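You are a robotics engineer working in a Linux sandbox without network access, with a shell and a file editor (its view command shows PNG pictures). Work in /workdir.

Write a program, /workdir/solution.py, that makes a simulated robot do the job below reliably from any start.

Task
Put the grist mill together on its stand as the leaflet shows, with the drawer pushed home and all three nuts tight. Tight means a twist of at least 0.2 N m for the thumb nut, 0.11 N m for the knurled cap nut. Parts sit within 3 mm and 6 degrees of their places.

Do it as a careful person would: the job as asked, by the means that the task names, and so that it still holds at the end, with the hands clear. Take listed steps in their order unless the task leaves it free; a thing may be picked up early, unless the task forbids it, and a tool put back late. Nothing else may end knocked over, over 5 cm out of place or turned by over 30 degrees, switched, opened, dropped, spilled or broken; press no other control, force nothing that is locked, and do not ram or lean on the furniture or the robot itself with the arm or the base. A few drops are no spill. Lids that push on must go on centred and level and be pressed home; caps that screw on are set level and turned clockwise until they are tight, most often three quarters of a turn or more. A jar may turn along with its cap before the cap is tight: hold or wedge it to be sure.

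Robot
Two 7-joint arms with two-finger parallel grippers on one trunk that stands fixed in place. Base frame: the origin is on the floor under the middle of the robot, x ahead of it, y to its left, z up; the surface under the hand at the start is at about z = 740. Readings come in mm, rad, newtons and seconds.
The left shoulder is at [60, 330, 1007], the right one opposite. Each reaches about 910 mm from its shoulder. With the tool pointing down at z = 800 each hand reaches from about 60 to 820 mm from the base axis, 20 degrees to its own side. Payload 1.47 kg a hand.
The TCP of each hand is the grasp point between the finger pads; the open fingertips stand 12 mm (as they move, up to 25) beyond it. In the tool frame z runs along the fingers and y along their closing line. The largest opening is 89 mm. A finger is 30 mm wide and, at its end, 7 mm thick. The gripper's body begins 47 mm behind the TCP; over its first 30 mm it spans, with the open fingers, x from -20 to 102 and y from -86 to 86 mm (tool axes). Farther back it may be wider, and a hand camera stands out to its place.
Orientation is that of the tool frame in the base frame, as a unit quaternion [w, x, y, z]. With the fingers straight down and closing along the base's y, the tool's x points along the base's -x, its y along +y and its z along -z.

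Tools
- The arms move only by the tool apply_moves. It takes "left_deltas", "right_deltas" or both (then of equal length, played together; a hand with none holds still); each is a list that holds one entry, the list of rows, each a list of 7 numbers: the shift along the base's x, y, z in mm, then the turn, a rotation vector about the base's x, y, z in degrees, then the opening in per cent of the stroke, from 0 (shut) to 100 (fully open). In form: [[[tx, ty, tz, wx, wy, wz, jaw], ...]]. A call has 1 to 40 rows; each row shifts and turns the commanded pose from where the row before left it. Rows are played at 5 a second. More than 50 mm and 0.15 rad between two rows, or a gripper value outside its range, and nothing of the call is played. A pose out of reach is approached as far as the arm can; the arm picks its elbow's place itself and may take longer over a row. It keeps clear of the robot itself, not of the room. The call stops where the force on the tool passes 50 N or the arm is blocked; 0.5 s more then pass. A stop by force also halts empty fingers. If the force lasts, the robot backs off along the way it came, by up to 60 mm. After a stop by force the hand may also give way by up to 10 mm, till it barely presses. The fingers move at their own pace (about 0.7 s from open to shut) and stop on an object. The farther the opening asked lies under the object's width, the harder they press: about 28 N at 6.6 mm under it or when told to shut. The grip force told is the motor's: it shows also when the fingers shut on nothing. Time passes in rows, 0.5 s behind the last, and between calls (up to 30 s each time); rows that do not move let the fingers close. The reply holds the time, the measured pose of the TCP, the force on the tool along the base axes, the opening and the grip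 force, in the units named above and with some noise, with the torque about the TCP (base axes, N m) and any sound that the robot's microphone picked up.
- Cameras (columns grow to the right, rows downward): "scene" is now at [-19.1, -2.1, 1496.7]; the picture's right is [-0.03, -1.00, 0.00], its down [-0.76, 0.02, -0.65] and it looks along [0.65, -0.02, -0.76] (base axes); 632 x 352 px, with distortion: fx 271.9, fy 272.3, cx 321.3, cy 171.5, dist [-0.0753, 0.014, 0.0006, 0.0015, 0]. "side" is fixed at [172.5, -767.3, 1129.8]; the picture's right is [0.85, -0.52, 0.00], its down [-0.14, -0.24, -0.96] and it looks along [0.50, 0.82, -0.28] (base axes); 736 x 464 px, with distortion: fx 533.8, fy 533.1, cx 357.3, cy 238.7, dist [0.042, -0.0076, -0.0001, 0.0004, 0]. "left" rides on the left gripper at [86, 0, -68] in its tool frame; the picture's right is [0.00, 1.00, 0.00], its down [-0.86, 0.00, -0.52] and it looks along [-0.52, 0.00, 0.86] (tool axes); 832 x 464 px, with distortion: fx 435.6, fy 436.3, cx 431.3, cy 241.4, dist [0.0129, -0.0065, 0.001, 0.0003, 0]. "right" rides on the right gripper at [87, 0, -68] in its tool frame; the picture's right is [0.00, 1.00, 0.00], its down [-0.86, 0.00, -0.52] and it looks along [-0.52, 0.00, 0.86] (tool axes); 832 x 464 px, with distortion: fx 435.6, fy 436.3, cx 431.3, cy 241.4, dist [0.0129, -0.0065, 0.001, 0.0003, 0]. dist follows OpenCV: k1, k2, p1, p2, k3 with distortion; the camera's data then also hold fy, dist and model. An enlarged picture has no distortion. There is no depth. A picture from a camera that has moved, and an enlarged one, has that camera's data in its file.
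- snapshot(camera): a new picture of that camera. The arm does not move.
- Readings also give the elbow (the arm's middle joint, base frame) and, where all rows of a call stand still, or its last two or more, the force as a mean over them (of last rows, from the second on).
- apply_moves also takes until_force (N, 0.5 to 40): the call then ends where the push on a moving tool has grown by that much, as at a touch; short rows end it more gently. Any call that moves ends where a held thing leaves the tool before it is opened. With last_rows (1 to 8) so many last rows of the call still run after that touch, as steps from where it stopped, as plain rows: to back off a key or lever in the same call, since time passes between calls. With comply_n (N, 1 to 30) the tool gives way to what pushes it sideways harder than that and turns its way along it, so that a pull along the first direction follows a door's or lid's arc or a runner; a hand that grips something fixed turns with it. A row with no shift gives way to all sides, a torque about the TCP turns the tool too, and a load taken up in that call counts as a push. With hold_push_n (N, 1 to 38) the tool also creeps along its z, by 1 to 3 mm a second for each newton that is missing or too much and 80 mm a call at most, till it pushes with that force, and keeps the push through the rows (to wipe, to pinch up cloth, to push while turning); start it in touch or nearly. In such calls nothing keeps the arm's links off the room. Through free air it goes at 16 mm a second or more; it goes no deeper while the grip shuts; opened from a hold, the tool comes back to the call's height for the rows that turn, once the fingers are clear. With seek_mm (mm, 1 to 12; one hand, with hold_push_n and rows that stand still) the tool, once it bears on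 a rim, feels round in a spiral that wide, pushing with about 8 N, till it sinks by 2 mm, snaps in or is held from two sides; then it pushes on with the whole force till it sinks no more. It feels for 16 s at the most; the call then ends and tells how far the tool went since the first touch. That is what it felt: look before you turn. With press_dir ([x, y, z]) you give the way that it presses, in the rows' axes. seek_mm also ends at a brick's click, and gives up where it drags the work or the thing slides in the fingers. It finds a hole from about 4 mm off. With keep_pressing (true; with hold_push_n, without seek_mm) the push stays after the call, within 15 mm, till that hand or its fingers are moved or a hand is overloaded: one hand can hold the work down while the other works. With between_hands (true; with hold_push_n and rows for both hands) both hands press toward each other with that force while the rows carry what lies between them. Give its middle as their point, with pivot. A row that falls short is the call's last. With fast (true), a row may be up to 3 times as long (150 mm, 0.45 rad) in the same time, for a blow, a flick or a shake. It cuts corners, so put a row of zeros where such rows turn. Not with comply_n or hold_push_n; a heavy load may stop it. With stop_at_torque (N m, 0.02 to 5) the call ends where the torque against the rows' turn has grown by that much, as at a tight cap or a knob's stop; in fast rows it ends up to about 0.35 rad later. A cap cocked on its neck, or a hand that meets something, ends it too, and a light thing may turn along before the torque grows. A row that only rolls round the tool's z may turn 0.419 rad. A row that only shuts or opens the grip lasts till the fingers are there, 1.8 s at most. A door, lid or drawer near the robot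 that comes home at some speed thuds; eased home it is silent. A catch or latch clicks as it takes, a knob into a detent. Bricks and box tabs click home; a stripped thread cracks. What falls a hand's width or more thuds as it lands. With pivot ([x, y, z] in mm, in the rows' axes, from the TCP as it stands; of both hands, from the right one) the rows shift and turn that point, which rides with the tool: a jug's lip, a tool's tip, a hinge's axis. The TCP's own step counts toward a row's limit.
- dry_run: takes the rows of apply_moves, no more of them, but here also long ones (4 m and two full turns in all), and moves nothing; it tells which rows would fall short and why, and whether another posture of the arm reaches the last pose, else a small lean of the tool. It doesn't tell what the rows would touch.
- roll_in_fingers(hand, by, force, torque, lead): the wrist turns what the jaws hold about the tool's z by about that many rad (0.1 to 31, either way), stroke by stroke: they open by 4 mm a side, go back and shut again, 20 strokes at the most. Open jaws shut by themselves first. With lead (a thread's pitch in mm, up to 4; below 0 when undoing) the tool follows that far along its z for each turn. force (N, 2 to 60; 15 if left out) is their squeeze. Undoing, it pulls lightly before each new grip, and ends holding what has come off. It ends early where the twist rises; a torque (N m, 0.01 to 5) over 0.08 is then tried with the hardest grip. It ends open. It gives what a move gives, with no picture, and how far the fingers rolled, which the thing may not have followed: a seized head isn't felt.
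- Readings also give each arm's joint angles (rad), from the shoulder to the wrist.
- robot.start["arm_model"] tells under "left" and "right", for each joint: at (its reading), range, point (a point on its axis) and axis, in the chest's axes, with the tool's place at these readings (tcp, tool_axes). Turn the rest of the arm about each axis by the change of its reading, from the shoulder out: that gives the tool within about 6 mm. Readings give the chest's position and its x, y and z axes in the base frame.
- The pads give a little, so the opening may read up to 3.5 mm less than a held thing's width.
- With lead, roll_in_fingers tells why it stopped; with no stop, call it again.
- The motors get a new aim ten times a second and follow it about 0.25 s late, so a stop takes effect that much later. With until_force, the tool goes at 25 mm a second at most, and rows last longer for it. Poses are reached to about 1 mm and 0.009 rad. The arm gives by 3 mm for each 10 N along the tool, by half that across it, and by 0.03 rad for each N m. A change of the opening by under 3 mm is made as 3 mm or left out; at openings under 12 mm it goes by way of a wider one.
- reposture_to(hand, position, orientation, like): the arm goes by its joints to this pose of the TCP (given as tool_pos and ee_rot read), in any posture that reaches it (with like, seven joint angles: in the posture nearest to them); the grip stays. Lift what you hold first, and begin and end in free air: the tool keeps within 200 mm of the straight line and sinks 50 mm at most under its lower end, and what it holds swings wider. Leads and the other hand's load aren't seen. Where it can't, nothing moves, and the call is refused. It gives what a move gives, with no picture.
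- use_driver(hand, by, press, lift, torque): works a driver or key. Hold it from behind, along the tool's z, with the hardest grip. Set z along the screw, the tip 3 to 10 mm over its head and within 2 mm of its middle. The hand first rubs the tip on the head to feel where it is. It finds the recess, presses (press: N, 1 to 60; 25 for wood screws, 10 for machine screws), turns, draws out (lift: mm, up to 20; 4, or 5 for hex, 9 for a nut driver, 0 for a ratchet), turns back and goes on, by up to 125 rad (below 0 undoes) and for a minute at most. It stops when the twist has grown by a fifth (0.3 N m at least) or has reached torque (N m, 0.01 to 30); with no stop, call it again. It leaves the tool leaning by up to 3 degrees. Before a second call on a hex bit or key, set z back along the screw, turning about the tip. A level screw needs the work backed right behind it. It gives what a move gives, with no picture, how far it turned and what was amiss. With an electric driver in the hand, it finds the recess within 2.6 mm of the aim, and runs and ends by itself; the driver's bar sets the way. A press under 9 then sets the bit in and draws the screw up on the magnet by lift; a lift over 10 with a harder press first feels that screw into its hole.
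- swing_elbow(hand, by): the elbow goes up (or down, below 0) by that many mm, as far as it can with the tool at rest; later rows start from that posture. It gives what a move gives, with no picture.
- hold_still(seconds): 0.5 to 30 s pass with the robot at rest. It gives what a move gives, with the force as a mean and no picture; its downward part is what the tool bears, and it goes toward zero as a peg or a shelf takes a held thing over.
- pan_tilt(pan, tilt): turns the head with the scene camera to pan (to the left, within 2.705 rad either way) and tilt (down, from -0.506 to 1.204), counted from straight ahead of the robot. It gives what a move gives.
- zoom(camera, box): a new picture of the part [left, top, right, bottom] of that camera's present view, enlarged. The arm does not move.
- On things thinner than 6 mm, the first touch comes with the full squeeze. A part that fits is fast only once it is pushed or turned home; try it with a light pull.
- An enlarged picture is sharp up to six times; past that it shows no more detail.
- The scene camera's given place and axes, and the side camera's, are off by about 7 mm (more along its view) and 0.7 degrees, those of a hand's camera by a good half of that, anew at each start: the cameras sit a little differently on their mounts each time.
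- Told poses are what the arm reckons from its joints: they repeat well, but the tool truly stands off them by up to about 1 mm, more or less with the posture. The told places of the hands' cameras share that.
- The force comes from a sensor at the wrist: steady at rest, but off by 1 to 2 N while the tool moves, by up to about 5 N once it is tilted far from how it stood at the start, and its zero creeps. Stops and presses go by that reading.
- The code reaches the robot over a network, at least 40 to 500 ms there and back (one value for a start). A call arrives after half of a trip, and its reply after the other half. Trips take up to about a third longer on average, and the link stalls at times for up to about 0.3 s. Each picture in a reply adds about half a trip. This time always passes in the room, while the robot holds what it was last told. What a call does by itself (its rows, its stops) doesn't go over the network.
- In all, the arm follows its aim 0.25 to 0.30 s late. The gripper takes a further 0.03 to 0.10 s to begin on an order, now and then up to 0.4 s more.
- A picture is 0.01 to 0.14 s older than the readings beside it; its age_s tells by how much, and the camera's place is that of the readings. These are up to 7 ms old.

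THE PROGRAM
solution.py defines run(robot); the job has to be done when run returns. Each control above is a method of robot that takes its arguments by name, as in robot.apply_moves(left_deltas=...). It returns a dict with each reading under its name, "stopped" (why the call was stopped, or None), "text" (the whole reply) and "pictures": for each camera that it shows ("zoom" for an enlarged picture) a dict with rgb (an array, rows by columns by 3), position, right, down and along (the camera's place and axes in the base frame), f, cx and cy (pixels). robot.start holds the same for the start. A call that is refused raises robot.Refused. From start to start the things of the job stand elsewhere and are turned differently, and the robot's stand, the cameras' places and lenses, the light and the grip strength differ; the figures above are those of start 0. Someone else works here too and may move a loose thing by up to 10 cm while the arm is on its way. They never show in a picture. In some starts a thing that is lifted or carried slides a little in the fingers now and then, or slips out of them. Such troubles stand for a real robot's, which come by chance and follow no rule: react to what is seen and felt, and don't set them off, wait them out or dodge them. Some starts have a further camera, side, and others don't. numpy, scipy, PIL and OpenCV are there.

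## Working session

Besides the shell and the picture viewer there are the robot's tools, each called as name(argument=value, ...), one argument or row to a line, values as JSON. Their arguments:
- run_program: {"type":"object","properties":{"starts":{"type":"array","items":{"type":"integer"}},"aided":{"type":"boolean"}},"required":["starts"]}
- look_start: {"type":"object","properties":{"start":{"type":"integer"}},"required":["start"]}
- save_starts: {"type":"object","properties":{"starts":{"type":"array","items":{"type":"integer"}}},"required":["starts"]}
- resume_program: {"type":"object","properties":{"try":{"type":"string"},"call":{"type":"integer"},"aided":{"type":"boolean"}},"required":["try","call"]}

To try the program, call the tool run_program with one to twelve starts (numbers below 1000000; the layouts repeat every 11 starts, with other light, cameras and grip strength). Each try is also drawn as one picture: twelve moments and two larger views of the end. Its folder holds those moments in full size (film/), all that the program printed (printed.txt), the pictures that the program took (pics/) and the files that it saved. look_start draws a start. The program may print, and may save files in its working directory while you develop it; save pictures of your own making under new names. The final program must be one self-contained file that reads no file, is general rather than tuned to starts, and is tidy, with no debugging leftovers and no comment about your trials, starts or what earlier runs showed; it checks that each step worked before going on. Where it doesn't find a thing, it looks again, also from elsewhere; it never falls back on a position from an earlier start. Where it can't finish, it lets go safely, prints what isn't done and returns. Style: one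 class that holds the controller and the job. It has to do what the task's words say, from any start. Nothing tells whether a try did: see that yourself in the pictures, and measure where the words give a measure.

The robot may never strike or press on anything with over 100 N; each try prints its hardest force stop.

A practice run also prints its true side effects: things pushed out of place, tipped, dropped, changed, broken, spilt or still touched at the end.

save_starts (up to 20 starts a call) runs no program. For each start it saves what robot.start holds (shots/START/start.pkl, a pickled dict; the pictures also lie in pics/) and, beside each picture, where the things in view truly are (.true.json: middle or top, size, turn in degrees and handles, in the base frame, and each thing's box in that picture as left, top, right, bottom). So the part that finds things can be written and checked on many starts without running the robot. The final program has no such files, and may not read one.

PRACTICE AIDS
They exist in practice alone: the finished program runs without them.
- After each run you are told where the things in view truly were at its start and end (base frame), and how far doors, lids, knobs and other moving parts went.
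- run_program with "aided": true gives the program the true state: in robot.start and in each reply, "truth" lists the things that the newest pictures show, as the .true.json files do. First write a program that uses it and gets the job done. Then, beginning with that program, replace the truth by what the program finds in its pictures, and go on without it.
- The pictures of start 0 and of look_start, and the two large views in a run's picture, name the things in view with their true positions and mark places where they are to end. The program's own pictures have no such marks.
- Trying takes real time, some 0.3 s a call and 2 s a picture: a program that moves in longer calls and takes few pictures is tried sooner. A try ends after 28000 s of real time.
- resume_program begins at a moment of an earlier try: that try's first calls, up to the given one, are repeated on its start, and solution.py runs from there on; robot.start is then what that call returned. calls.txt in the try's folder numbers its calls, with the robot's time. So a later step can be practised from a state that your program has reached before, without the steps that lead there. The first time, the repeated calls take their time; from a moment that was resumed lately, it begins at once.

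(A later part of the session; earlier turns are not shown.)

```bash
cd /workdir; cat src/h_job.py src/z_run.py
```

```text
    def survey(self, offset=0):
        """Look over the whole table and find the parts that are still to be fitted."""
        views = []
        for hand, side in SIDES.items():
            self.set_jaws(hand, FULL_OPENING)
            views += [self.look_down(hand, x + offset, self.stand[1, 3] + side * y) for x, y in SURVEY]
        views = [view for view in views if view]
        for view in views:
            view.screens += moved(self.stand, STAND.solids + FURNITURE) + solids_of(self.fitted.values())
        self.rack = self.rack or find_rack(views)
        self.fixtures = solids_of([self.rack])
        self.loose = find_parts(views, self.rack, [step.kind for step in LEAFLET if step.name not in self.fitted])

    def inspect(self, hand, part, reach=7):
        """Fit a part that should stand at about its pose, in an enlarged picture."""
        middle, radius = extent(part.kind, part.pose)
        view, period = self.look(hand, middle, radius + reach + 3), part.kind.period
        view.screens += self.solids(self.parts(part))
        yaws = (0, -4, 4) if period == 360 else wrap(np.arange(0, period, 6), period) if period else (0,)
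        start = search(view, part.kind, [part.pose @ turn(yaw) for yaw in yaws], reach)
        return refine(view, part.kind, start, ON_TABLE * [1, 1, 1, 1, 1, period > 0])

    def check_load(self, hand, view):
        """Find how the held part sits in the fingers now."""
        load = self.held[hand]
        pose, frame = view.tool @ load.in_hand, view.tool.copy()
        frame[:3, 3] = carry(pose, load.grip.point)
        still = refine(view, load.kind, pose, [0.15, 0.3, 0.15, 0.3, 0.3, 0.5], frame)
        slid = refine(view, load.kind, pose, [3, 0.3, 3, 0.3, 5, 0.5], frame, (4, 2.5, 1.5, 1, 0.6, 0.4))
        found = slid if slid.score > still.score + 0.12 else still
        if found.score < SEEN:
            raise Trouble("the part has shifted in the fingers")
        load.in_hand = inverse(view.tool) @ found.pose

    def take_aim(self, hand, goal):
        """The goal on the stand as it lies in the same picture as the held part."""
        view, load = self.look(hand), self.held[hand]
        view.screens += solids_of(self.fitted.values())
        self.check_load(hand, view)
        view.screens += moved(view.tool @ load.in_hand, load.kind.solids)
        stand = refine(view, STAND, self.stand, [1, 1, 0, 0, 0, 0.1])
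        return stand.pose @ inverse(self.stand) @ goal if stand.score > 0.4 else goal

    # ------------------------------------------------------------ handling

    def take_stance(self, stance, width, alone=True):
        """Bring a stance's hand to its posture with the jaws so wide, and return the hand."""
        if np.isinf(stance.cost):
            raise Trouble("no hand gets there")
        if alone:
            self.take_turn(stance.hand)
        self.set_jaws(stance.hand, width)
        self.travel(stance.hand, stance.joints)
        return stance.hand

    def reach_in(self, hand, pose):
        if self.move(hand, pose, until_force=6):
            raise Trouble("something is in the way of the fingers")

    def approach(self, planner):
        """Hover over a part and look at it closely, planning anew until it stands as the plan takes it to."""
        for _ in range(4):
            plan = planner()
            if np.isinf(plan.cost):
                raise Trouble("there is no way to carry the part")
            hand, part = self.take_stance(plan, plan.width), plan.part
            part.pose = part.pose @ plan.turn
            seen = self.inspect(hand, part)
            if seen.score < 0.45:
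                raise Trouble("the part isn't where it was")
            change, part.pose = inverse(part.pose) @ seen.pose, seen.pose
            if np.linalg.norm(change[:3, 3]) < 3 and abs(yaw_of(change)) < 4:
                return plan
        raise Trouble("the part doesn't stay in its place")

    def fetch(self, planner):
        """Pick up a part by the planner's plan, and return that plan."""
        plan = self.approach(planner)
        hand, part, kind = plan.hand, plan.part, plan.part.kind
        self.move(hand, shift(z=HOVER - 10) @ part.pose @ plan.pose)
        self.reach_in(hand, part.pose @ plan.pose)
        self.set_jaws(hand, 0)
        view = self.look(hand)
        gripped = refine(view, kind, search(view, kind, [part.pose], 3), ON_TABLE * [1, 1, 1, 1, 1, kind.period > 0])
        if gripped.score < SEEN or abs(self.opening(hand) - plan.grip.width) > 2.5:
            raise Trouble("the fingers have missed the part")
        self.loose = [other for other in self.loose if other is not part]
        self.held[hand] = Record(kind=kind, in_hand=inverse(view.tool) @ gripped.pose, grip=plan.grip)
        if self.rise(hand, HOVER, until_force=12):
            self.held[hand] = None
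            raise Trouble("the part is caught")
        return plan

    def bring(self, hand, pose, **options):
        """Move the held part straight to a pose."""
        return self.move(hand, pose @ inverse(self.held[hand].in_hand), **options)

    def load_pose(self, hand):
        return self.tool(hand) @ self.held[hand].in_hand

    def let_go(self, hand, height):
        width, self.held[hand] = self.held[hand].grip.width, None
        self.set_jaws(hand, width + 6)
        self.rise(hand, 12, until_force=8)
        self.set_jaws(hand, width + 14)
        self.rise(hand, height - 12, until_force=8)

    def back_off(self, hand):
        """Go straight back to where the hand last stood in free air."""
        if not self.held[hand]:
            self.set_jaws(hand, max(self.jaws[hand], self.opening(hand) + 8))
        if np.linalg.norm((self.havens[hand] - self.tool(hand))[:3, 3]) > 5:
            self.move(hand, self.havens[hand], until_force=15)

    def free_spots(self, part):
        """Poses near a part in which it can stand with room round it."""
        room = self.room(self.parts(part), moved(self.stand, [DRAWER_LANE]))
        gaps = cv2.distanceTransform((room.maps[0] == 0).astype(np.uint8), cv2.DIST_L2, 3).ravel()
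        middle, radius = extent(part.kind, np.eye(4))
        spots = np.array([(x, y) for x in range(360, 601, 20) for y in range(-440, int(room.wall) - 180, 20)])
        costs = np.hypot(*(spots - part.pose[:2, 3]).T) + 12 * np.maximum(radius + 55 - gaps[map_cells(spots)], 0)
        for _ in range(8):
            spot = spots[costs.argmin()]
            for yaw in range(0, max(part.kind.period, 1), 90):
                yield upright(*spot, TABLE, yaw_of(part.pose) + yaw) @ shift(-middle[0], -middle[1])
            costs[np.hypot(*(spots - spot).T) < 90] = np.inf

    def put_down(self, hand, spots=None):
        """Stand the held part on the first of some spots that the hand can reach."""
        load, room = self.held[hand], self.room(self.parts())
        points = hand_points(min(FULL_OPENING, round(load.grip.width + 14)), load.grip.width)
        for spot in spots or self.free_spots(Record(kind=load.kind, pose=self.load_pose(hand))):
            goals = spot @ symmetries(load.kind)
            stance = self.best_stance([hand], room, shift(z=3) @ goals @ inverse(load.in_hand), points, HOVER)
            if np.isfinite(stance.cost):
                break
        else:
            raise Trouble("there is no place to put the part down")
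        self.travel(hand, stance.joints)
        self.bring(hand, shift(z=-4) @ goals[stance.index], until_force=5)
        x, y, _ = self.load_pose(hand)[:3, 3]
        self.loose.append(Record(kind=load.kind, pose=upright(x, y, TABLE, yaw_of(goals[stance.index]))))
        self.let_go(hand, HOVER)

    def plan_step(self, step, candidates, around):
        """The best plan to bring one of some candidates to a step's seat, with other parts around."""
        if step.kind is DRAWER:
            goal, lift = self.stand @ step.seat @ shift(-48), HOVER
        else:
            goal, lift = shift(z=step.stop) @ self.seat_for(step), step.free + 15 - step.stop
        plans = [self.plan(self.room([other for other in around if other is not part]), part, goal, lift, True)
                 for part in candidates if part.kind is step.kind]
        return min(plans, key=lambda plan: plan.cost, default=Record(cost=np.inf, part=None))

    def plan_aside(self, step, part, around):
        """A plan to move a part to a free spot from which it is easily fetched for its step."""
        room = self.room(self.parts(part))
        nearby = Record(kind=part.kind, pose=part.pose)
        for spot in self.free_spots(part) if self.plan(room, nearby, part.pose, HOVER).cost < np.inf else ():
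            if self.plan_step(step, [Record(kind=part.kind, pose=spot)], around).cost < EASY:
                plan = self.plan(room, part, spot, HOVER)
                if plan.cost < np.inf:
                    return plan
        return Record(cost=np.inf)

    def in_lane(self, part):
        """Whether a part stands where the drawer has yet to pass."""
        return ("drawer" not in self.fitted and part.kind is not DRAWER
                and distance(moved(self.stand, [DRAWER_LANE]), carry(part.pose, skin(part.kind.solids, 5))).min() < 0)

    def make_way(self):
        """Move aside the parts that block the drawer, or that will be hard to reach once the mill has grown."""
        built, waiting = list(self.fitted.values()), list(self.loose)
        for step in (step for step in LEAFLET if step.name not in self.fitted):
            around = built + [part for part in waiting if not self.in_lane(part)]
            part = next((part for part in waiting if getattr(part, "ready_for", None) is step), None)
            if not part:
                plan = self.plan_step(step, waiting, around)
                part, around = plan.part, [other for other in around if other is not plan.part]
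                if part and plan.cost < EASY and not self.in_lane(part):
                    part.ready_for = step
                elif part and self.plan_aside(step, part, around).cost < np.inf:
                    plan = self.fetch(functools.partial(self.plan_aside, step, part, around))
                    self.put_down(plan.hand, [plan.goal])
                    self.loose[-1].ready_for = step
            waiting = [other for other in waiting if other is not part]
            built.append(Record(kind=step.kind, pose=self.stand @ step.seat))

    def fetch_for(self, step):
        self.make_way()
        if not any(part.kind is step.kind for part in self.loose):
            raise Trouble("the part isn't found")
        return self.fetch(lambda: self.plan_step(step, self.loose, self.parts()))

    # ------------------------------------------------------------ the drawer

    def slide_in(self, step):
        plan = self.fetch_for(step)
        hand, seat = plan.hand, self.stand @ step.seat
        above = seat @ shift(-104, 0, step.free) @ inverse(self.held[hand].in_hand)
        self.travel(hand, solve(self.arms[hand], above[None], [plan.put])[0][0])
        aim = self.take_aim(hand, seat)
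        self.bring(hand, aim @ shift(-104, 0, step.free - 5))
        if self.bring(hand, aim @ shift(-104, 0, 1.2), until_force=6):
            raise Trouble("something lies before the drawer's slot")
        self.bring(hand, aim @ shift(-48, 0, 1.2), until_force=8)
        if (inverse(aim) @ self.load_pose(hand))[0, 3] < -56:
            self.bring(hand, aim @ shift(-104, 0, 1.2), until_force=8)
            raise Trouble("the drawer doesn't enter its slot")
        self.fitted[step.name] = Record(kind=DRAWER, pose=seat @ shift(-48))
        self.let_go(hand, 50)

    def push_home(self, step):
        """Push the drawer in by its knob with shut fingers."""
        seat, drawer = self.stand @ step.seat, self.fitted[step.name]
        touch = seat @ shift(-82, 0, 14 + fingertip(0))
        tools = np.array([touch @ hand_down(yaw) for yaw in (0, 180)])
        stance = self.best_stance(SIDES, self.room(self.parts()), shift(-58) @ tools, hand_points(0, 0), HOVER)
        hand = self.take_stance(stance, 0)
        self.reach_in(hand, stance.tool)
        for force, stride in ((15, 5), (35, 3)):
            self.move(hand, shift(30) @ tools[stance.index], stride=stride, until_force=force)
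            beyond = carry(inverse(touch), self.tool(hand)[:3, 3])[0]
            if beyond > -1:
                break
        self.move(hand, shift(min(beyond, 0) - 15) @ tools[stance.index])
        self.rise(hand, HOVER + 10)
        drawer.pose = seat @ shift(min(beyond, 0))
        if not -1 < beyond < 5:
            raise Trouble("the drawer doesn't go home")

    # ------------------------------------------------------------ parts that go on from above

    def seat_for(self, step):
        """A part's seat; the rotor's parts take the turn that its hexagons have, with the crank toward the free hand."""
        seat = self.stand @ step.seat
        rotor = [part for part in self.fitted.values() if any(part.kind is kind for kind in ROTOR)]
        if step.kind is CRANK:
            seat = seat @ turn(self.parking_yaw() - yaw_of(step.seat))
        if rotor and any(step.kind is kind for kind in ROTOR):
            seat = seat @ turn(wrap(yaw_of(rotor[-1].pose) - yaw_of(self.stand), 60))
        return seat

    def lower(self, hand, step, seat):
        """Lower the held part to its seat, feeling for the hole and for the hexagon where it sticks."""
        def height():
            return self.load_pose(hand)[2, 3] - seat[2, 3] - step.stop

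        twists = (0, 0, 5, -10, 15, -20, 25, -30) if any(step.kind is kind for kind in ROTOR[1:]) else (0, 0, 0)
        self.bring(hand, shift(z=step.free + 8) @ seat)
        for twist in twists:
            if twist:
                self.rise(hand, 2.5)
                self.bring(hand, self.aims[hand] @ self.held[hand].in_hand @ turn(twist))
            self.rise(hand, -height() - step.press, stride=5, until_force=7)
            if height() > 1.5:
                self.play(hand, [np.zeros(6)] * 3, hold_push_n=10, seek_mm=3, press_dir=[0, 0, -1])
                self.aims[hand] = self.tool(hand)
                self.feel_load(hand, None)
            if height() < 1.5:
                return
        raise Trouble("the part doesn't go down to its seat")

    def drop_in(self, step):
        plan = self.fetch_for(step)
        hand, seat = plan.hand, shift(z=-step.stop) @ plan.goal
        self.travel(hand, plan.put)
        self.lower(hand, step, self.take_aim(hand, seat))
        part = Record(kind=step.kind, pose=plan.goal if step.pitch else seat)
        self.let_go(hand, max(30, step.free + 5 - step.stop))
        seen = self.inspect(hand, part, 3)
        if seen.score < SEEN or np.linalg.norm((seen.pose - part.pose)[:3, 3]) > 2.5:
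            raise Trouble("the part isn't seen in its seat")
        if any(step.kind is kind for kind in ROTOR):
            part.pose = part.pose @ turn(yaw_of(inverse(part.pose) @ seen.pose))
        self.fitted[step.name] = part

    # ------------------------------------------------------------ the nuts

    def over_nut(self, step, hand):
        """A stance over a nut. Its tool pose has the fingertips on the knurled rim, as upright as the arm's reach allows."""
        grip, room = step.kind.grips[0], self.room(self.parts(self.fitted[step.name]))
        seats = self.stand @ step.seat @ symmetries(step.kind) @ shift(z=3.5)
        stance = self.best_stance([hand], room, seats @ grip_pose(grip, -8), hand_points(round(grip.width + 14), grip.width), 40)
        if np.isfinite(stance.cost):
            leans = np.arange(0, 3, 0.4)
            tools = np.array([seats[stance.index] @ grip_pose(grip, -lean) for lean in leans])
            joints, reached = solve(self.arms[hand], tools, [stance.joints] * len(tools))
            costs = np.where(reached, 1.5 * leans + 20 * np.maximum(0.7 - joints[:, 3], 0) - joints[:, 3], np.inf)
            stance.hover, stance.tool = shift(z=40) @ stance.tool, tools[costs.argmin()]
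            stance.cost += costs.min()
        return stance

    def screw_down(self, step, hands, alone=True):
        nut = self.fitted[step.name]
        stance = min((self.over_nut(step, hand) for hand in hands), key=lambda stance: stance.cost)
        hand = self.take_stance(stance, step.kind.grips[0].width + 14, alone)
        for _ in range(10):
            self.reach_in(hand, rolled_as(stance.tool, self.aims[hand]))
            stopped = self.call("roll_in_fingers", hand=hand, by=14, force=15, torque=step.torque, lead=step.pitch)["stopped"]
            self.aims[hand], self.jaws[hand] = self.tool(hand), self.opening(hand)
            self.havens[hand] = rolled_as(stance.hover, self.aims[hand])
            if stopped and "rose to the torque" in stopped:
                break
        else:
            raise Trouble("the nut doesn't get tight")
        self.back_off(hand)
        nut.pose = self.stand @ step.seat
        seen = self.inspect(hand, nut, 6)
        if seen.score < SEEN or np.linalg.norm((seen.pose - nut.pose)[:3, 3]) > 2:
            raise Trouble("the nut isn't down on its seat")

    def tighten_nut(self, step):
        self.screw_down(step, SIDES)

    def free_hand(self):
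        """The hand that is farther from the stand, and holds the crank while the other turns the cap."""
        return "right" if self.stand[1, 3] > 0 else "left"

    def parking_yaw(self):
        return 150 * SIDES[self.free_hand()]

    def find_crank(self, hand):
        """Update the crank's turn from a picture from above."""
        crank = self.fitted["crank"]
        for yaw in (180, 90, 270):
            if self.face([hand], [viewpoint(crank.pose[:3, 3], yaw + more, -31, 230) for more in (0, 30, -30)]):
                view = self.look(hand, crank.pose[:3, 3], 100)
                view.screens += self.solids(self.parts(crank))
                start = search(view, CRANK, [crank.pose @ turn(angle) for angle in range(0, 360, 3)], 2)
                seen = refine(view, CRANK, start, [1, 1, 0, 0, 4, 3])
                if seen.score > 0.4:
                    crank.pose = crank.pose @ turn(yaw_of(inverse(crank.pose) @ seen.pose))
                    return crank
        raise Trouble("the crank isn't seen")

    def turn_crank(self, step, yaw, tolerance):
        """Turn the rotor by the cap nut, clockwise but for small corrections, till the crank points along yaw."""
        hand = OTHER[self.free_hand()]
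        for _ in range(6):
            angle = wrap(yaw - yaw_of(inverse(self.stand) @ self.find_crank(hand).pose) + 160) - 160
            if abs(angle) < tolerance:
                return
            angle, stance, arm = max(angle, -200), self.over_nut(step, hand), self.arms[hand]
            if np.isfinite(stance.cost):
                stance.joints[6] = math.radians(angle / 2) * (arm.axes[6] @ arm.tool[:3, 2])
            self.take_stance(stance, 36)
            self.reach_in(hand, rolled_as(stance.tool, self.aims[hand]))
            self.set_jaws(hand, 0)
            for _ in range(2):
                self.move(hand, self.aims[hand] @ turn(-angle / 2), stop_at_torque=0.15)
            self.havens[hand] = rolled_as(stance.hover, self.aims[hand])
            self.back_off(hand)
        raise Trouble("the crank doesn't come to its place")

    def cage_knob(self, hand):
        """Put level fingers loosely round the crank's knob, so that the rotor can't turn."""
        crank = self.fitted["crank"]
        tools = np.array([crank.pose @ shift(70, 0, 27) @ hand_down(yaw, lean) @ shift(z=-86)
                          for lean in (-85, -80) for yaw in (0, 15, -15, 30, -30)])
        stance = self.best_stance([hand], self.room(self.parts(crank)), tools, hand_points(60, 26), 0)
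        self.take_stance(stance, 60)
        self.reach_in(hand, stance.tool @ shift(z=70))
        self.set_jaws(hand, 26)

    def tighten_cap(self, step):
        holder = self.free_hand()
        self.turn_crank(step, self.parking_yaw(), 35)
        self.cage_knob(holder)
        self.screw_down(step, [OTHER[holder]], alone=False)
        self.set_jaws(holder, 60)
        self.back_off(holder)

    # ------------------------------------------------------------ the job

    def recover(self, attempt):
        """Get both hands clear and empty, and see afresh where everything is."""
        for hand in SIDES:
            self.back_off(hand)
        for hand in SIDES:
            if self.held[hand]:
                self.put_down(hand)
        self.survey(25 * (attempt % 3 - 1))

    def persist(self, name, action):
        """Carry out an action, and after trouble try it afresh."""
        for attempt in range(ATTEMPTS):
            try:
                if attempt:
                    self.recover(attempt)
                return action()
            except Trouble as trouble:
                print(f"{name}: {trouble}")
        raise Trouble(f"giving up on: {name}")

    def actions(self):
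        """The job's actions in their order, each with its name."""
        listed = []
        for step in LEAFLET:
            listed.append((f"fit the {step.name}", self.slide_in if step.kind is DRAWER else self.drop_in, step))
            if step.kind is DRAWER:
                listed.append(("push the drawer home", self.push_home, step))
            elif step.pitch:
                listed.append((f"tighten the {step.name}", self.tighten_cap if step.kind is CAP else self.tighten_nut, step))
        listed.append(("turn the crank to its place", lambda step: self.turn_crank(step, CRANK_YAW, 2), LEAFLET[-1]))
        return [(name, functools.partial(action, step)) for name, action, step in listed]

    def withdraw(self):
        """Leave both hands empty and out of the way."""
        for hand in SIDES:
            with contextlib.suppress(Trouble, self.robot.Refused):
                self.back_off(hand)
                if self.held[hand]:
                    self.put_down(hand)
        for hand in SIDES:
            with contextlib.suppress(Trouble, self.robot.Refused):
                self.park(hand)

    def assemble(self):
        pending = self.actions()
        try:
            self.find_stand()
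            self.calibrate()
            self.survey()
            while pending:
                self.persist(*pending[0])
                pending.pop(0)
        except (Trouble, self.robot.Refused) as trouble:
            print(trouble)
        self.withdraw()
        print("Not done: " + ", ".join(name for name, _ in pending) + "." if pending else "The mill is put together.")


def run(robot):
    Mill(robot).assemble()
```

```bash
cd /workdir; cat dev/wrap.py dev/dry.py dev/lib.py dev/ed.py dev/state.sh dev/ctx.sh dev/build.sh
```

```text
import pickle, time, os, traceback
np.set_printoptions(precision=2, suppress=True, linewidth=200)
def fmt(T): return '%s r%s' % (T[:3, 3].round(1), rotation_between(np.eye(4), T).round(1))
KINDS = dict(drawer=DRAWER, sieve=SIEVE, bush=BUSH, spindle=SPINDLE, cone=CONE, worm=WORM, housing=HOUSING, ring=RING, hopper=HOPPER, sleeve=SLEEVE, bar=BAR, cap=CAP, nut=NUT, crank=CRANK, rack=RACK)
def name_of(kind): return next(n for n, k in KINDS.items() if k is kind)
LOG = open('log.txt', 'a', buffering=1)
def log(*a): LOG.write(' '.join(map(str, a)) + '\n')
real_print = print
def print(*a): log('PRINT', *a); real_print('#%d' % Dev.me.n, *a)
real_refine = refine
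def refine(view, model, pose, spread, *a, **k):
    r = real_refine(view, model, pose, spread, *a, **k)
    if Dev.me.loud:
        log('    fit %s %.2f d %s' % ('stand' if model is STAND else name_of(model), r.score, fmt(shift(*(r.pose - pose)[:3, 3]) @ spin(rotation_between(pose, r.pose)))))
        Dev.me.fits.append(('stand' if model is STAND else name_of(model), r.pose, r.score))
    return r


class Packer(pickle.Pickler):
    def persistent_id(self, obj):
        if isinstance(obj, Record):
            for n, k in KINDS.items():
                if k is obj: return ('k', n)
            for i, s in enumerate(LEAFLET):
                if s is obj: return ('s', i)
class Unpacker(pickle.Unpickler):
    def persistent_load(self, pid): return KINDS[pid[1]] if pid[0] == 'k' else LEAFLET[pid[1]]


class Dev(Mill):
    n = 0
    tag = 'start'
    truth = []
    loud = False
    meta = None
    skip = 0

    def __init__(self, robot):
        Dev.me = self; self.fits = []
        Mill.__init__(self, robot)

    def call(self, control, **a):
        try:
            r = Mill.call(self, control, **a)
        except self.robot.Refused as e:
            log('REFUSED', control, e); raise
        self.n += 1
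        h = a.get('hand') or a.get('camera') or ('left' if 'left_deltas' in a else 'right')
        if control in ('snapshot', 'zoom'):
            self.last_picture = list(r['pictures'].values())[0]
            if 'truth' in r: self.truth = r['truth']
        elif control not in ('hold_still', 'dry_run', 'pan_tilt'):
            rows = a.get(h + '_deltas', [[]])[0]
            opts = ','.join('%s=%s' % (k[:7], v) for k, v in a.items() if 'deltas' not in k and k not in ('hand', 'position', 'orientation', 'like'))
            log('#%d t%.0f %s %s%s %s -> %s w%.1f F%s j7 %.2f %s' % (self.n, r['time_s'], control[:5], h[0], np.sum(rows, 0)[:6].round(1) if rows else '', opts, self.tool(h)[:3, 3].round(1), r[h + '_gripper_width'], r[h + '_ft_force'], r[h + '_joint angles'][6], (r['stopped'] or '').replace('the force on the tool changed by as much as was asked; the commanded pose now lies on the row\'s line, as far along as the tool got', 'TOUCH')))
        if control not in ('snapshot', 'zoom', 'dry_run'):
            extra = [l for l in r['text'].split('\n') if not l.startswith(('left_', 'right_', 'time_s', 'chest', 'head', 'stopped', 'stops so far', 'truth')) and 'joints allow' not in l and l.strip()]
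            if extra: log('     TEXT', extra)
        return r

    def flush(self):
        if self.meta:
            with open('%04d.pkl' % self.meta['n'], 'wb') as f: Packer(f).dump(self.meta)
        self.meta = None

    def look(self, hand, *a, **k):
        self.flush()
        view = Mill.look(self, hand, *a, **k)
        self.fits = []
        self.meta = dict({k: v for k, v in self.last_picture.items() if k != 'rgb'}, n=self.n, tag=self.tag, hand=hand, tool=view.tool, camera=view.camera, w=self.opening(hand), mount=self.mounts[hand], stand=self.stand, truth=self.truth,
                         held=self.held[hand] and Record(**vars(self.held[hand])), fits=self.fits, loose=[Record(**vars(p)) for p in self.loose], fitted={n: Record(**vars(p)) for n, p in self.fitted.items()}, rack=self.rack)
        log('#%d look %s' % (self.n, hand))
        load = self.held[hand]
        for t in self.truth if load else ():
            c = extent(load.kind, view.tool @ load.in_hand)[0]
            if name_of(load.kind) in t['name'] and np.linalg.norm(c - t['centre']) < 40: log('    TRUTH held', t['name'], np.array(t['centre']) - c, 'yaw', t['yaw'], 'tilt', t['tilt'])
        return view

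    def quiet(name):
        def method(self, *a, **k):
            was, self.loud = self.loud, False; t = time.process_time()
            try: return getattr(Mill, name)(self, *a, **k)
            finally:
                self.loud = was
                log('== %s %.0fs cpu; stand %s;' % (name, time.process_time() - t, fmt(self.stand)), ', '.join('%s %s %.2f' % (name_of(p.kind), fmt(p.pose), getattr(p, 'score', 0)) for p in self.loose))
        return method
    survey, calibrate, find_stand = quiet('survey'), quiet('calibrate'), quiet('find_stand')

    def fetch(self, planner):
        plan = Mill.fetch(self, planner)
        log('== fetched %s %s lean %d cost %.1f' % (name_of(plan.part.kind), plan.hand, plan.lean, plan.cost))
        return plan

    def actions(self):
        self.names = [name for name, _ in Mill.actions(self)]
        return Mill.actions(self)[self.skip:]

    def persist(self, name, action):
        self.tag, self.loud, self.skip = name, True, self.names.index(name)
        log('==== %s (call %d)' % (name, self.n))
        self.checkpoint()
        return Mill.persist(self, name, action)

    def checkpoint(self):
        state = {k: v for k, v in vars(self).items() if k not in ('robot', 'last_picture', 'readings', 'truth', 'meta', 'fits')}
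        with open('state_%04d.pk' % self.n, 'wb') as f: Packer(f).dump(state)


def restore(robot, cls=Dev):
    import base64, io
    m = cls.__new__(cls); m.__dict__.update(Unpacker(io.BytesIO(base64.b64decode(STATE))).load()); m.robot = robot; m.readings = robot.start
    Dev.me = m; m.fits = []
    m.find_stand = m.calibrate = lambda: None
    def once(): del m.survey
    m.survey = once
    return m


def run(robot):
    m = restore(robot) if 'STATE' in globals() else Dev(robot)
    try: m.assemble()
    except Exception: log(traceback.format_exc()); raise
    finally: m.flush()
    real_print('calls', m.n, 'cpu %.0f' % time.process_time())
"""Kinematic rehearsal of the whole job on saved layouts (no pictures)."""
import sys; sys.path.insert(0,'/workdir/dev')
from lib import *
class Fake:
    class Refused(Exception): pass
class Dry(Mill):
    def __init__(s, n):
        r=Fake(); r.start=pickle.load(open(f'/workdir/shots/{n}/start.pkl','rb')); s.q=None; Mill.__init__(s,r)
        s.q={h:np.array(r.start[h+'_joint angles']) for h in SIDES}; s.w={h:89. for h in SIDES}
        s.stand,rack,parts=pickle.load(open(f'/workdir/dev/layout{n}.pk','rb'))
        s.rack=Record(kind=RACK,pose=rack); s.fixtures=solids_of([s.rack]); s.loose=[Record(kind=KINDS[k],pose=p) for k,p in parts]
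        s.notes=[]; s.grip=None
    def tool(s,h): return Mill.tool(s,h) if s.q is None else forward(s.arms[h],s.q[h])[0][0]
    def joints(s,h): return s.q[h]
    def opening(s,h): return s.w[h]
    def set_jaws(s,h,w): s.jaws[h]=w; s.w[h]=max(w,s.grip.width if s.grip and w==0 and s.gripping else 0)
    gripping=False
    def move(s,h,target,stride=20,**o):
        a=s.aims[h]; way=np.r_[target[:3,3]-a[:3,3],rotation_between(a,target)]
        if o.get('until_force')==15 and stride==5: target=shift(-29)@target
        for f in (.25,.5,.75,1):
            P=shift(*(a[:3,3]+f*(target[:3,3]-a[:3,3])))@spin(f*way[3:])@shift(*-a[:3,3])@a
            q,ok=solve(s.arms[h],P[None],[s.q[h]]); s.q[h]=q[0]
        if not ok[0] or abs(q[0,6])>3.0: s.notes.append('!!UNREACHED %s j7 %.2f'%(target[:3,3].round(0),q[0,6]))
        s.aims[h]=target
    def reposture(s,h,j,splits=2): s.q[h]=np.array(j); s.aims[h]=s.havens[h]=s.tool(h)
    def call(s,c,**a): return dict(stopped='rose to the torque')
    def inspect(s,h,part,reach=7): return Record(pose=part.pose,score=.9)
    def take_aim(s,h,goal): return goal
    def survey(s,offset=0):
        for h,side in SIDES.items():
            for x,y in SURVEY:
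                if not s.face([h],[viewpoint([x+offset,s.stand[1,3]+side*y,TABLE],180,-31,r) for r in (430,390)]): s.notes.append('no view %s %d %d'%(h,x,y))
    def fetch(s,planner):
        plan=s.approach(planner); h,part=plan.hand,plan.part
        s.move(h,part.pose@plan.pose); s.w[h]=plan.grip.width; s.jaws[h]=0
        s.loose=[o for o in s.loose if o is not part]; s.held[h]=Record(kind=part.kind,in_hand=inverse(plan.pose),grip=plan.grip); s.rise(h,HOVER)
        s.notes.append('%s%s %d c%.0f'%(name_of(part.kind),'@'+h[0],plan.lean,plan.cost)); return plan
    def put_down(s,h,spots=None): s.notes[-1]+='(aside)'; Mill.put_down(s,h,spots)
    def find_crank(s,h):
        c=s.fitted['crank']
        if not s.face([h],[viewpoint(c.pose[:3,3],180+more,-31,230) for more in (0,30,-30)]): s.notes.append('!!no crank view')
        if getattr(s,'turned',0): c.pose=upright(*c.pose[:3,3],-30)
        return c
    def tighten_cap(s,step): Mill.tighten_cap(s,step); s.tight=1; s.turned=0
    def take_stance(s,r,width,alone=True):
        if hasattr(r,'hover'): s.notes.append('[%s c%.1f tilt %.1f]'%(r.hand[0],r.cost,np.degrees(np.arccos(min(1,-r.tool[2,2]))))); s.turned=getattr(s,'tight',0)
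        return Mill.take_stance(s,r,width,alone)
if __name__=='__main__':
  for n in map(int,sys.argv[1:]):
    m=Dry(n); t=time.time(); m.survey()
    for name,action in m.actions():
        try: action()
        except Trouble as e: m.notes.append('!!%s: %s'%(name,e)); break
    print(n,'%.0fs'%(time.time()-t),', '.join(m.notes),flush=True)
import glob, sys, pickle, time, json, os, re
exec(compile(''.join(open(f).read() for f in sorted(glob.glob('/workdir/src/[a-y]_*.py'))), '/tmp/all.py', 'exec'))
open('/tmp/all.py', 'w').write(''.join(open(f).read() for f in sorted(glob.glob('/workdir/src/[a-y]_*.py'))))
from PIL import Image
np.set_printoptions(precision=2, suppress=True, linewidth=200)
def fmt(T): return '%s rot%s' % (T[:3, 3].round(2), rotation_between(np.eye(4), T).round(2))
class Unpacker(pickle.Unpickler):
    def persistent_load(self, pid): return KINDS[pid[1]] if pid[0] == 'k' else LEAFLET[pid[1]]
def rundir(run): return glob.glob('/workdir/runs/%s' % run.replace('_', '_start') if 'start' not in run else '/workdir/runs/' + run)[0]
@functools.lru_cache(None)
def pic_index(d): return [(f, json.load(open(f))) for f in sorted(glob.glob(d + '/pics/*.json')) if 'true' not in f]
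def meta(f): return Unpacker(open(f, 'rb')).load()
def looks(run, a=0, b=9999): return [f for f in sorted(glob.glob(rundir(run) + '/[0-9]*.pkl')) if a <= int(os.path.basename(f)[:4]) <= b]
def load(f, n=None):
    if n is not None: f = '%s/%04d.pkl' % (rundir(f), n)
    p = meta(f)
    if 'rgb' not in p:
        num = lambda g: int(os.path.basename(g).split('_')[0])
        c = [g for g, j in pic_index(os.path.dirname(f)) if abs(j['f'] - p['f']) < .11 and np.abs(np.array(j['position']) - p['position']).max() < .11]
        p['rgb'] = np.array(Image.open(min(c, key=lambda g: abs(num(g) - p['n']))[:-4] + 'png').convert('RGB'))
    elif p['rgb'].ndim < 3: p['rgb'] = cv2.imdecode(p['rgb'], 1)
    v = view_of(p); v.pic = p; v.name = f.split('/')[-2].replace('start', '') + ':' + f.split('/')[-1][:-4]; v.hand = p.get('hand')
    if 'camera' in p: v.camera = p['camera']; v.tool = p['tool']
    if 'w' in p:
        g = p['w']; v.screens = moved(p['tool'], [block(-16, 16, s * (g / 2 - .5), s * (g / 2 + 14), -50, fingertip(g) + 1) for s in BOTH])
    return v
def around(v, point, r, size=320):
    c = project(v, np.array(point, float)); k = size / 2 / (r * magnification(v, np.array(point, float)))
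    im = v.rgb.astype(float); im = (255 * np.clip(im / np.percentile(im, 99), 0, 1) ** 0.7).astype(np.uint8)
    im = cv2.warpAffine(im, np.array([[k, 0, size / 2 - c[0] * k], [0, k, size / 2 - c[1] * k]]), (size, size), flags=cv2.INTER_CUBIC)
    cv2.putText(im, v.name, (4, 14), 0, 0.45, (255, 255, 0), 1); return im
def overlay(v, items, crop=None, size=None, colours=((0,255,0),(255,0,255),(0,200,255))):
    im = v.rgb.astype(float); im = (255 * np.clip(im / np.percentile(im, 99), 0, 1) ** 0.7).astype(np.uint8).copy()
    P = [visible_edges(v, m, pose)[1] for m, pose in items]; A = np.array([[1., 0, 0], [0, 1, 0]])
    if crop:
        px = np.vstack(P) if P else []
        c, r = ((px.max(0) + px.min(0)) / 2, (px.max(0) - px.min(0)).max() / 2 * 1.15 + 20) if len(px) else (np.array(im.shape[1::-1]) / 2, 232)
        k = crop / 2 / r; A = np.array([[k, 0, crop / 2 - c[0] * k], [0, k, crop / 2 - c[1] * k]]); size = (crop, crop)
    elif size: A = A * size[0] / im.shape[1]
    if size:
        if A[0,0] < .8: im = cv2.GaussianBlur(im, (0,0), .4 / A[0,0])
        im = cv2.warpAffine(im, A, size, flags=cv2.INTER_LINEAR)
    for i, px in enumerate(P):
        for p in px @ A[:, :2].T + A[:, 2]: cv2.circle(im, (int(p[0] * 16), int(p[1] * 16)), 12, colours[i % len(colours)], -1, cv2.LINE_AA, 4)
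    im = im.copy(); cv2.putText(im, getattr(v, 'name', ''), (4, 14), 0, 0.45, (255, 255, 0), 1)
    return im
def sheet(ims, cols, out='/workdir/v/a.png'):
    H = max(i.shape[0] for i in ims); W = max(i.shape[1] for i in ims)
    ims = [np.pad(i, ((0, H - i.shape[0]), (0, W - i.shape[1]), (0, 0))) for i in ims]
    while len(ims) % cols: ims.append(ims[0] * 0)
    Image.fromarray(np.vstack([np.hstack(ims[i:i + cols]) for i in range(0, len(ims), cols)])).save(out)
KINDS = dict(drawer=DRAWER, sieve=SIEVE, bush=BUSH, spindle=SPINDLE, cone=CONE, worm=WORM, housing=HOUSING, ring=RING, hopper=HOPPER, sleeve=SLEEVE, bar=BAR, cap=CAP, nut=NUT, crank=CRANK, rack=RACK)
def kind_of(name): return next(k for n, k in KINDS.items() if n in name)
def name_of(kind): return next(n for n, k in KINDS.items() if k is kind)
def on_plane(view, pixel, point, normal):
    ray = view.camera[:3, :3] @ np.linalg.solve(view.lens, [*pixel, 1.0])
    return view.camera[:3, 3] + ray * ((point - view.camera[:3, 3]) @ normal) / (ray @ normal)
def sub(f, a, b):
    f='/workdir/'+f; s=open(f).read(); assert s.count(a)==1, (f,s.count(a),a); open(f,'w').write(s.replace(a,b))
def between(f, a, b, new):
    """replace from marker a up to (not including) marker b"""
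    f='/workdir/'+f; s=open(f).read(); assert s.count(a)==1, (f,s.count(a),a); i=s.index(a); j=s.index(b,i+1) if b else len(s); open(f,'w').write(s[:i]+new+s[j:])
#!/bin/bash
python3 -c "
import base64,sys
print('\n\nSTATE =', repr(base64.b64encode(open('$1','rb').read())))" > /workdir/dev/state.py
#!/bin/bash
# ctx.sh run call before after
awk -v c="$2" -v b="${3:-12}" -v a="${4:-3}" '{ if (match($0,/^#[0-9]+/)) n=substr($0,2,RLENGTH-1)+0; if (n>=c-b && n<=c+a) print }' /workdir/runs/$1/log.txt | grep -v '^#[0-9]* look' | cut -c1-${W:-230}
#!/bin/bash
cd /workdir; cat src/[a-y]_*.py "$@" > ${OUT:-solution.py}
```

View /workdir/start0/pics/000_side.png

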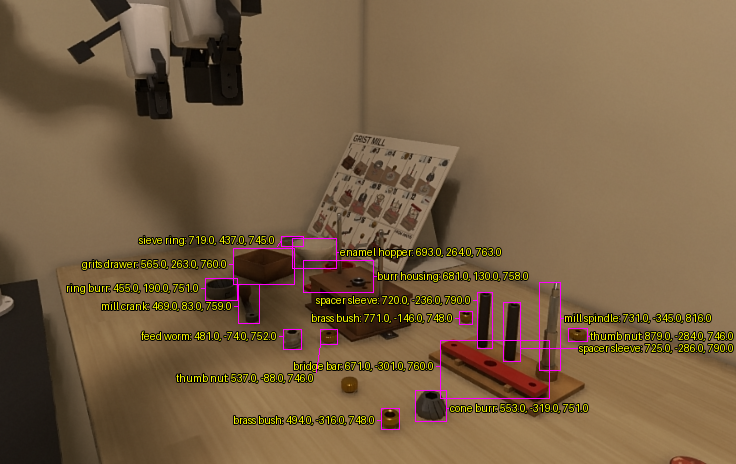

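```bash
cd /workdir; ls runs; ls runs/018_start29 | head -20; ls runs/018_start29 | wc -l; cat dev/t_sus.py dev/t_pin.py dev/drops.py dev/exp8.py; df -h . | tail -1
```

```text
002_start0
003_start0
004_start0
005_start0
006_start0
007_start0
007_start1
007_start10
007_start2
007_start3
007_start4
007_start5
007_start6
007_start7
007_start8
007_start9
009_start0
010_start0
011_start0
012_start0
013_start0
014_start0
015_start0
016_start11
016_start12
016_start13
016_start14
016_start15
016_start16
016_start17
016_start18
016_start19
016_start20
016_start21
017_start0
017_start5
018_start23
018_start24
018_start25
018_start26
018_start27
018_start28
018_start29
018_start30
018_start31
018_start32
018_start33
018_start34
019_start35
019_start36
019_start37
019_start38
019_start39
019_start40
019_start41
019_start42
019_start43
019_start44
020_start0
020_start1
0004.pkl
0008.pkl
0011.pkl
0014.pkl
0017.pkl
0020.pkl
0023.pkl
0027.pkl
0032.pkl
0035.pkl
0038.pkl
0041.pkl
0044.pkl
0047.pkl
0051.pkl
0056.pkl
0059.pkl
0062.pkl
0065.pkl
0068.pkl
213
import sys; sys.path.insert(0,'/workdir/dev')
from drops import *
ims=[]
for d in sorted(glob.glob('/workdir/runs/019_*')):
    fs=[f for f in sorted(glob.glob(d+'/[0-9]*.pkl')) if meta(f)['tag']=='last']
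    if len(fs)<6: continue
    vs=[load(f) for f in fs]; m=meta(fs[-1]); truth={}
    for f in fs:
        for t in meta(f)['truth']: truth[(t['name'],tuple(np.round(np.array(t['centre'])/6)))]=t
    known=[p for p in m['loose'] if hasattr(p,'score')]
    for v in vs: v.base=v.screens+moved(m['stand'],FURNITURE)+solids_of([m['rack']]); v.screens=v.base+moved(m['stand'],STAND.solids)
    cs=[confirm(vs,p.kind,p.pose) for p in known]
    known=[p for p,c in zip(known,cs) if c.score>.4 and np.linalg.norm((c.pose-p.pose)[:3,3])<3]
    lost=[t for t in truth.values() if 'stand' not in t['name'] and not any(np.linalg.norm(extent(p.kind,p.pose)[0]-t['centre'])<12 for p in known)]
    for v in vs: v.screens=v.screens+solids_of(known)
    t0=time.time(); B,im=leftovers(vs,8,m['stand'],(175-m['stand'][0,3],395,-600,WALL-10))
    for v in vs: v.screens=v.base+solids_of(known)+moved(m['stand'],STAND.solids[-2:]+[tube(0,2,26)])
    B2,im2=leftovers(vs,66,m['stand'],(-47,47,-75,75)); B=sorted(B+B2,key=lambda b:-b[0])
    out=[]
    for n,p in B:
        o=min(lost,key=lambda o:np.hypot(*(p-o['centre'])[:2])); e=np.hypot(*(p-o['centre'])[:2])
        if e<max(o['size'])/2+10: out.append('%s %d e%.0f'%(o['name'].split()[-1],n,e)); o['hit']=1
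        else: out.append('*(%.0f,%.0f,%.0f) %d'%(*p,n))
    print(d[14:],'%.0fs'%(time.time()-t0),', '.join(out[:26]),'MISSED',[(o['name'],o['centre']) for o in lost if 'hit' not in o],flush=True)
    im=np.maximum(im,im2)[::-1,::-1][40:-60,140:-60]; ims.append(cv2.resize(cv2.applyColorMap(np.uint8(np.clip(im,0,1)*255),cv2.COLORMAP_TURBO)[...,::-1],None,fx=.55,fy=.55,interpolation=cv2.INTER_AREA))
sheet(ims,3)
import sys; sys.path.insert(0,'/workdir/dev')
from drops import *
S=close_sets(); rng=np.random.default_rng(0); ims=[]
part=int(sys.argv[1]); sel=[int(a) for a in sys.argv[2:]] or range(part,len(S),2)
for i in sel:
    s=S[i]; kind=KINDS[s['name']]; m=s['meta']
    if i==22: s['t']=dict(centre=[452,-82,751],tilt=90)
    if not s['t']: continue
    vs=[load(f) for f in s['files']]
    for v in vs: v.screens+=moved(m['stand'],STAND.solids)
    c=np.array(s['t']['centre']); floor=TABLE+58*(c[2]>805); t=time.time()
    best,fits=pin_down(vs,kind,c+rng.normal(0,3,3),floor)
    mid=carry(best.pose,extent(kind,np.eye(4))[0])
    other=max([f for f in fits if np.degrees(np.arccos(min(1,f.pose[:3,2]@best.pose[:3,2])))>25],key=lambda f:f.evidence,default=None)
    print(i,s['name'],'true',s['t']['tilt'],'got %.0f'%tilt_of(best.pose),'d',(mid-c).round(1),'low %.1f'%(carry(best.pose,kind.hull)[:,2].min()-floor),'sc %.2f ev %.0f'%(best.score,best.evidence),other and 'next %.0f sc %.2f ev %.0f'%(tilt_of(other.pose),other.score,other.evidence),'%.0fs'%(time.time()-t),flush=True)
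    pickle.dump((best.pose),open('/tmp/pin%d.pk'%i,'wb'))
import sys; sys.path.insert(0,'/workdir/dev')
from lib import *
def close_sets(pattern='019_*'):
    out=[]
    for d in sorted(glob.glob('/workdir/runs/'+pattern)):
        cur=None
        for f in sorted(glob.glob(d+'/[0-9]*.pkl')):
            m=meta(f)
            if m['tag'].startswith('close'):
                if not cur or cur['tag']!=m['tag']: cur=dict(tag=m['tag'],files=[],truth=[],meta=m); out.append(cur)
                cur['files'].append(f); cur['truth']+=m['truth']
            else: cur=None
    for s in out:
        s['name']=s['tag'].split()[1]; p=s['meta']['loose'][-1].pose[:3,3]+[0,0,20]; s['point']=p
        n=s['name']; ts=[t for t in s['truth'] if n in t['name'] and ('burr' in t['name'] or n!='ring')]
        s['t']=min(ts,key=lambda t:np.linalg.norm(p-t['centre']),default=None)
        if s['t'] and np.linalg.norm(p-s['t']['centre'])>30: s['t']=None
    return out
if __name__=='__main__':
    for i,s in enumerate(close_sets()):
        print(i,s['files'][0][18:-4],s['name'],len(s['files']),s['t'] and (s['t']['centre'],s['t']['tilt']))


def run(robot):
    """Drop parts on purpose, to collect pictures of how they come to lie."""
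    m = Dev(robot)
    rng = np.random.default_rng(int(abs(robot.start['left_tool_pos'][0] * 1000 + robot.start['right_tool_pos'][2] * 7)))
    m.find_stand(); m.calibrate(); m.survey(); m.checkpoint()
    todo = list(m.loose); rng.shuffle(todo)
    todo = sorted(todo, key=lambda p: rng.random() + 0.3 * (p.kind in (NUT, BUSH, SLEEVE) if False else name_of(p.kind) in ('nut', 'bush', 'sleeve')))[:11]
    for part in todo:
        name = name_of(part.kind); m.tag = 'pick ' + name
        try:
            plan = m.fetch(lambda: m.plan(m.room(m.parts(part)), part, part.pose, HOVER))
            hand = plan.hand; load = m.held[hand]
            room = m.room(m.parts()); middle = extent(part.kind, np.eye(4))[0]
            points = np.vstack([hand_points(89, round(load.grip.width)), np.insert(skin(moved(load.in_hand, load.kind.solids), 8), 3, 1, 1)])
            mode = rng.choice(['free', 'part', 'stand', 'turn'], p=[.25, .17, .13, .45]); tools = []
            for _ in range(60):
                xy = np.array([rng.uniform(420, 640), m.stand[1, 3] + SIDES[hand] * rng.uniform(-60, 340)])
                if mode == 'part': xy = extent((o := m.loose[rng.integers(len(m.loose))]).kind, o.pose)[0][:2] + rng.normal(0, 15, 2)
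                if mode == 'stand': xy = m.stand[:2, 3] + rng.uniform(-50, 30, 2)
                h = rng.uniform(50, 200) if mode != 'turn' else rng.uniform(60, 110)
                R = hand_down(rng.uniform(0, 360), rng.uniform(-20, 10) if mode != 'turn' else rng.uniform(-115, -70))
                if mode == 'turn': R = R @ turn(rng.choice([0, 0, 60, -60]))
                tools.append(shift(*xy, TABLE + h + (90 if mode == 'stand' else 0)) @ R @ shift(*-carry(load.in_hand, middle)))
            stance = m.best_stance([hand], room, np.array(tools), points, 0)
            if np.isinf(stance.cost): log('NO DROP PLACE', mode); m.put_down(hand); continue
            m.travel(hand, stance.joints)
            at = carry(m.load_pose(hand), middle); m.held[hand] = None; m.jaws[hand] = min(89, load.grip.width + 30)
            m.play(hand, [[*rng.normal(0, 6, 2), 0, 0, 0, 0]] * 3)
            m.call('hold_still', seconds=2)
        except Trouble as t:
            log('TROUBLE', name, t)
            if 'slipped' not in str(t):
                try:
                    for h in SIDES:
                        m.back_off(h)
                        if m.held[h]: m.put_down(h)
                except Trouble as t: log('STUCK', t); break
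                continue
            mode = 'slip'; hand = min(SIDES, key=m.opening); at = m.tool(hand)[:3, 3]
        try:
            m.loose.append(blob := Record(kind=HOPPER, pose=upright(at[0], at[1], TABLE + 30)))
            m.set_jaws(hand, 89); m.tag = 'wide ' + name
            m.look_down(hand, min(at[0], 750), at[1])
            seen = [t for t in m.truth if name in t['name'] and ('cap' in t['name']) == (name == 'cap') and ('burr' in t['name'] or name != 'ring')
                    and not any(np.linalg.norm(extent(p.kind, p.pose)[0] - t['centre']) < 8 for p in m.loose if p.kind is part.kind)]
            t = min(seen, key=lambda t: np.hypot(*(np.array(t['centre']) - at)[:2]), default=None)
            log('DROP', name, mode, at.round(), t)
            point = np.array(t['centre']) if t else np.array([at[0], at[1], TABLE + 10])
            blob.pose = upright(point[0], point[1], point[2] - 20); blob.kind = HOPPER if extent(part.kind, np.eye(4))[1] > 35 else CONE
            m.tag = 'close ' + name
            m.look_round(point + rng.normal(0, 4, 3), extent(part.kind, np.eye(4))[1] + (30 if t else 70))
        except Trouble as t: log('TROUBLE2', t)
    m.tag = 'last'
    for hand, side in SIDES.items():
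        m.set_jaws(hand, 89)
        for x, y in SURVEY: m.look_down(hand, x, m.stand[1, 3] + side * y)
    m.flush()
/dev/vda        252G  3.5G   78G   5% /
```

```bash
cd /workdir; for d in runs/018_* runs/017_*; do echo "== $d"; cut -c1-150 $d/printed.txt | head -12; done; grep -h REFUSED runs/01[789]_*/log.txt | cut -c1-200 | sort | uniq -c | sort -rn | head
```

```text
== runs/018_start23
#139 fit the drawer: the drawer doesn't enter its slot
#191 fit the drawer: the part slipped out of the fingers
#719 The mill is put together.
calls 719 cpu 82
== runs/018_start24
#614 tighten the cap nut: the crank doesn't come to its place
#716 tighten the cap nut: the crank doesn't come to its place
#800 The mill is put together.
calls 800 cpu 65
== runs/018_start25
#151 fit the drawer: the drawer doesn't enter its slot
#672 The mill is put together.
calls 672 cpu 61
== runs/018_start26
#116 fit the drawer: the arm can't go there (it found no way there; nothing moved)
#118 fit the drawer: the arm can't go there (it found no way there; nothing moved)
#120 fit the drawer: the arm can't go there (it found no way there; nothing moved)
#121 fit the drawer: the arm can't go there (it found no way there; nothing moved)
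#122 fit the drawer: the arm can't go there (it found no way there; nothing moved)
#123 fit the drawer: the arm can't go there (it found no way there; nothing moved)
#123 giving up on: fit the drawer
#126 Not done: fit the drawer, push the drawer home, fit the sieve ring, fit the lower bush, fit the spindle, fit the cone burr, fit the feed worm, fi
calls 126 cpu 22
== runs/018_start27
#278 fit the burr housing: the part slipped out of the fingers
#665 The mill is put together.
calls 665 cpu 62
== runs/018_start28
#592 The mill is put together.
calls 592 cpu 44
== runs/018_start29
#128 fit the drawer: the part isn't where it was
#412 fit the hopper: the part slipped out of the fingers
#506 fit the right sleeve: the part slipped out of the fingers
#707 fit the cap nut: the arm can't go there (it found no way there; nothing moved)
#746 fit the cap nut: the arm can't go there (it found no way there; nothing moved)
#785 fit the cap nut: the arm can't go there (it found no way there; nothing moved)
#824 fit the cap nut: the arm can't go there (it found no way there; nothing moved)
#863 fit the cap nut: the arm can't go there (it found no way there; nothing moved)
#902 fit the cap nut: the arm can't go there (it found no way there; nothing moved)
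#902 giving up on: fit the cap nut
#905 Not done: fit the cap nut, tighten the cap nut, turn the crank to its place.
calls 905 cpu 96
== runs/018_start30
#114 fit the drawer: the part slipped out of the fingers
#630 fit the cap nut: the part slipped out of the fingers
#718 tighten the cap nut: the nut doesn't get tight
#786 tighten the cap nut: the nut doesn't get tight
#854 tighten the cap nut: the nut doesn't get tight
#923 tighten the cap nut: the nut doesn't get tight
#991 tighten the cap nut: the nut doesn't get tight
#1059 tighten the cap nut: the nut doesn't get tight
#1059 giving up on: tighten the cap nut
#1065 Not done: tighten the cap nut, turn the crank to its place.
calls 1065 cpu 75
== runs/018_start31
#162 fit the lower bush: the fingers have missed the part
#558 fit the crank: the part isn't seen in its seat
#593 fit the crank: the part isn't found
#629 fit the crank: the part isn't found
#665 fit the crank: the part isn't found
#701 fit the crank: the part isn't found
#737 fit the crank: the part isn't found
#737 giving up on: fit the crank
#740 Not done: fit the crank, fit the cap nut, tighten the cap nut, turn the crank to its place.
calls 740 cpu 74
== runs/018_start32
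#86 fit the drawer: the part isn't where it was
#297 fit the burr housing: there is no way to carry the part
#333 fit the burr housing: there is no way to carry the part
#369 fit the burr housing: there is no way to carry the part
#405 fit the burr housing: there is no way to carry the part
#441 fit the burr housing: there is no way to carry the part
#477 fit the burr housing: there is no way to carry the part
#477 giving up on: fit the burr housing
#480 Not done: fit the burr housing, fit the ring burr, fit the hopper, fit the left sleeve, fit the right sleeve, fit the bridge bar, fit the left th
calls 480 cpu 109
== runs/018_start33
#111 fit the drawer: the part isn't where it was
#217 fit the drawer: the drawer doesn't enter its slot
#221 fit the drawer: the arm can't go there (it found no way there; nothing moved)
#223 fit the drawer: the arm can't go there (it found no way there; nothing moved)
#224 fit the drawer: the arm can't go there (it found no way there; nothing moved)
#225 fit the drawer: the arm can't go there (it found no way there; nothing moved)
#225 giving up on: fit the drawer
#227 Not done: fit the drawer, push the drawer home, fit the sieve ring, fit the lower bush, fit the spindle, fit the cone burr, fit the feed worm, fi
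calls 227 cpu 41
== runs/018_start34
#210 fit the spindle: the part slipped out of the fingers
#247 fit the spindle: the part isn't found
#283 fit the spindle: the part isn't found
#319 fit the spindle: the part isn't found
#355 fit the spindle: the part isn't found
#391 fit the spindle: the part isn't found
#391 giving up on: fit the spindle
#394 Not done: fit the spindle, fit the cone burr, fit the feed worm, fit the burr housing, fit the ring burr, fit the hopper, fit the left sleeve, fi
calls 394 cpu 101
== runs/017_start0
#640 The mill is put together.
calls 640 cpu 59
== runs/017_start5
#120 fit the drawer: the part slipped out of the fingers
#156 fit the drawer: the part isn't found
#197 fit the drawer: the part isn't where it was
#232 fit the drawer: the part isn't found
#273 fit the drawer: the part isn't where it was
#308 fit the drawer: the part isn't found
#308 giving up on: fit the drawer
#311 Not done: fit the drawer, push the drawer home, fit the sieve ring, fit the lower bush, fit the spindle, fit the cone burr, fit the feed worm, fi
calls 311 cpu 140
    131 REFUSED reposture_to it found no way there; nothing moved
```

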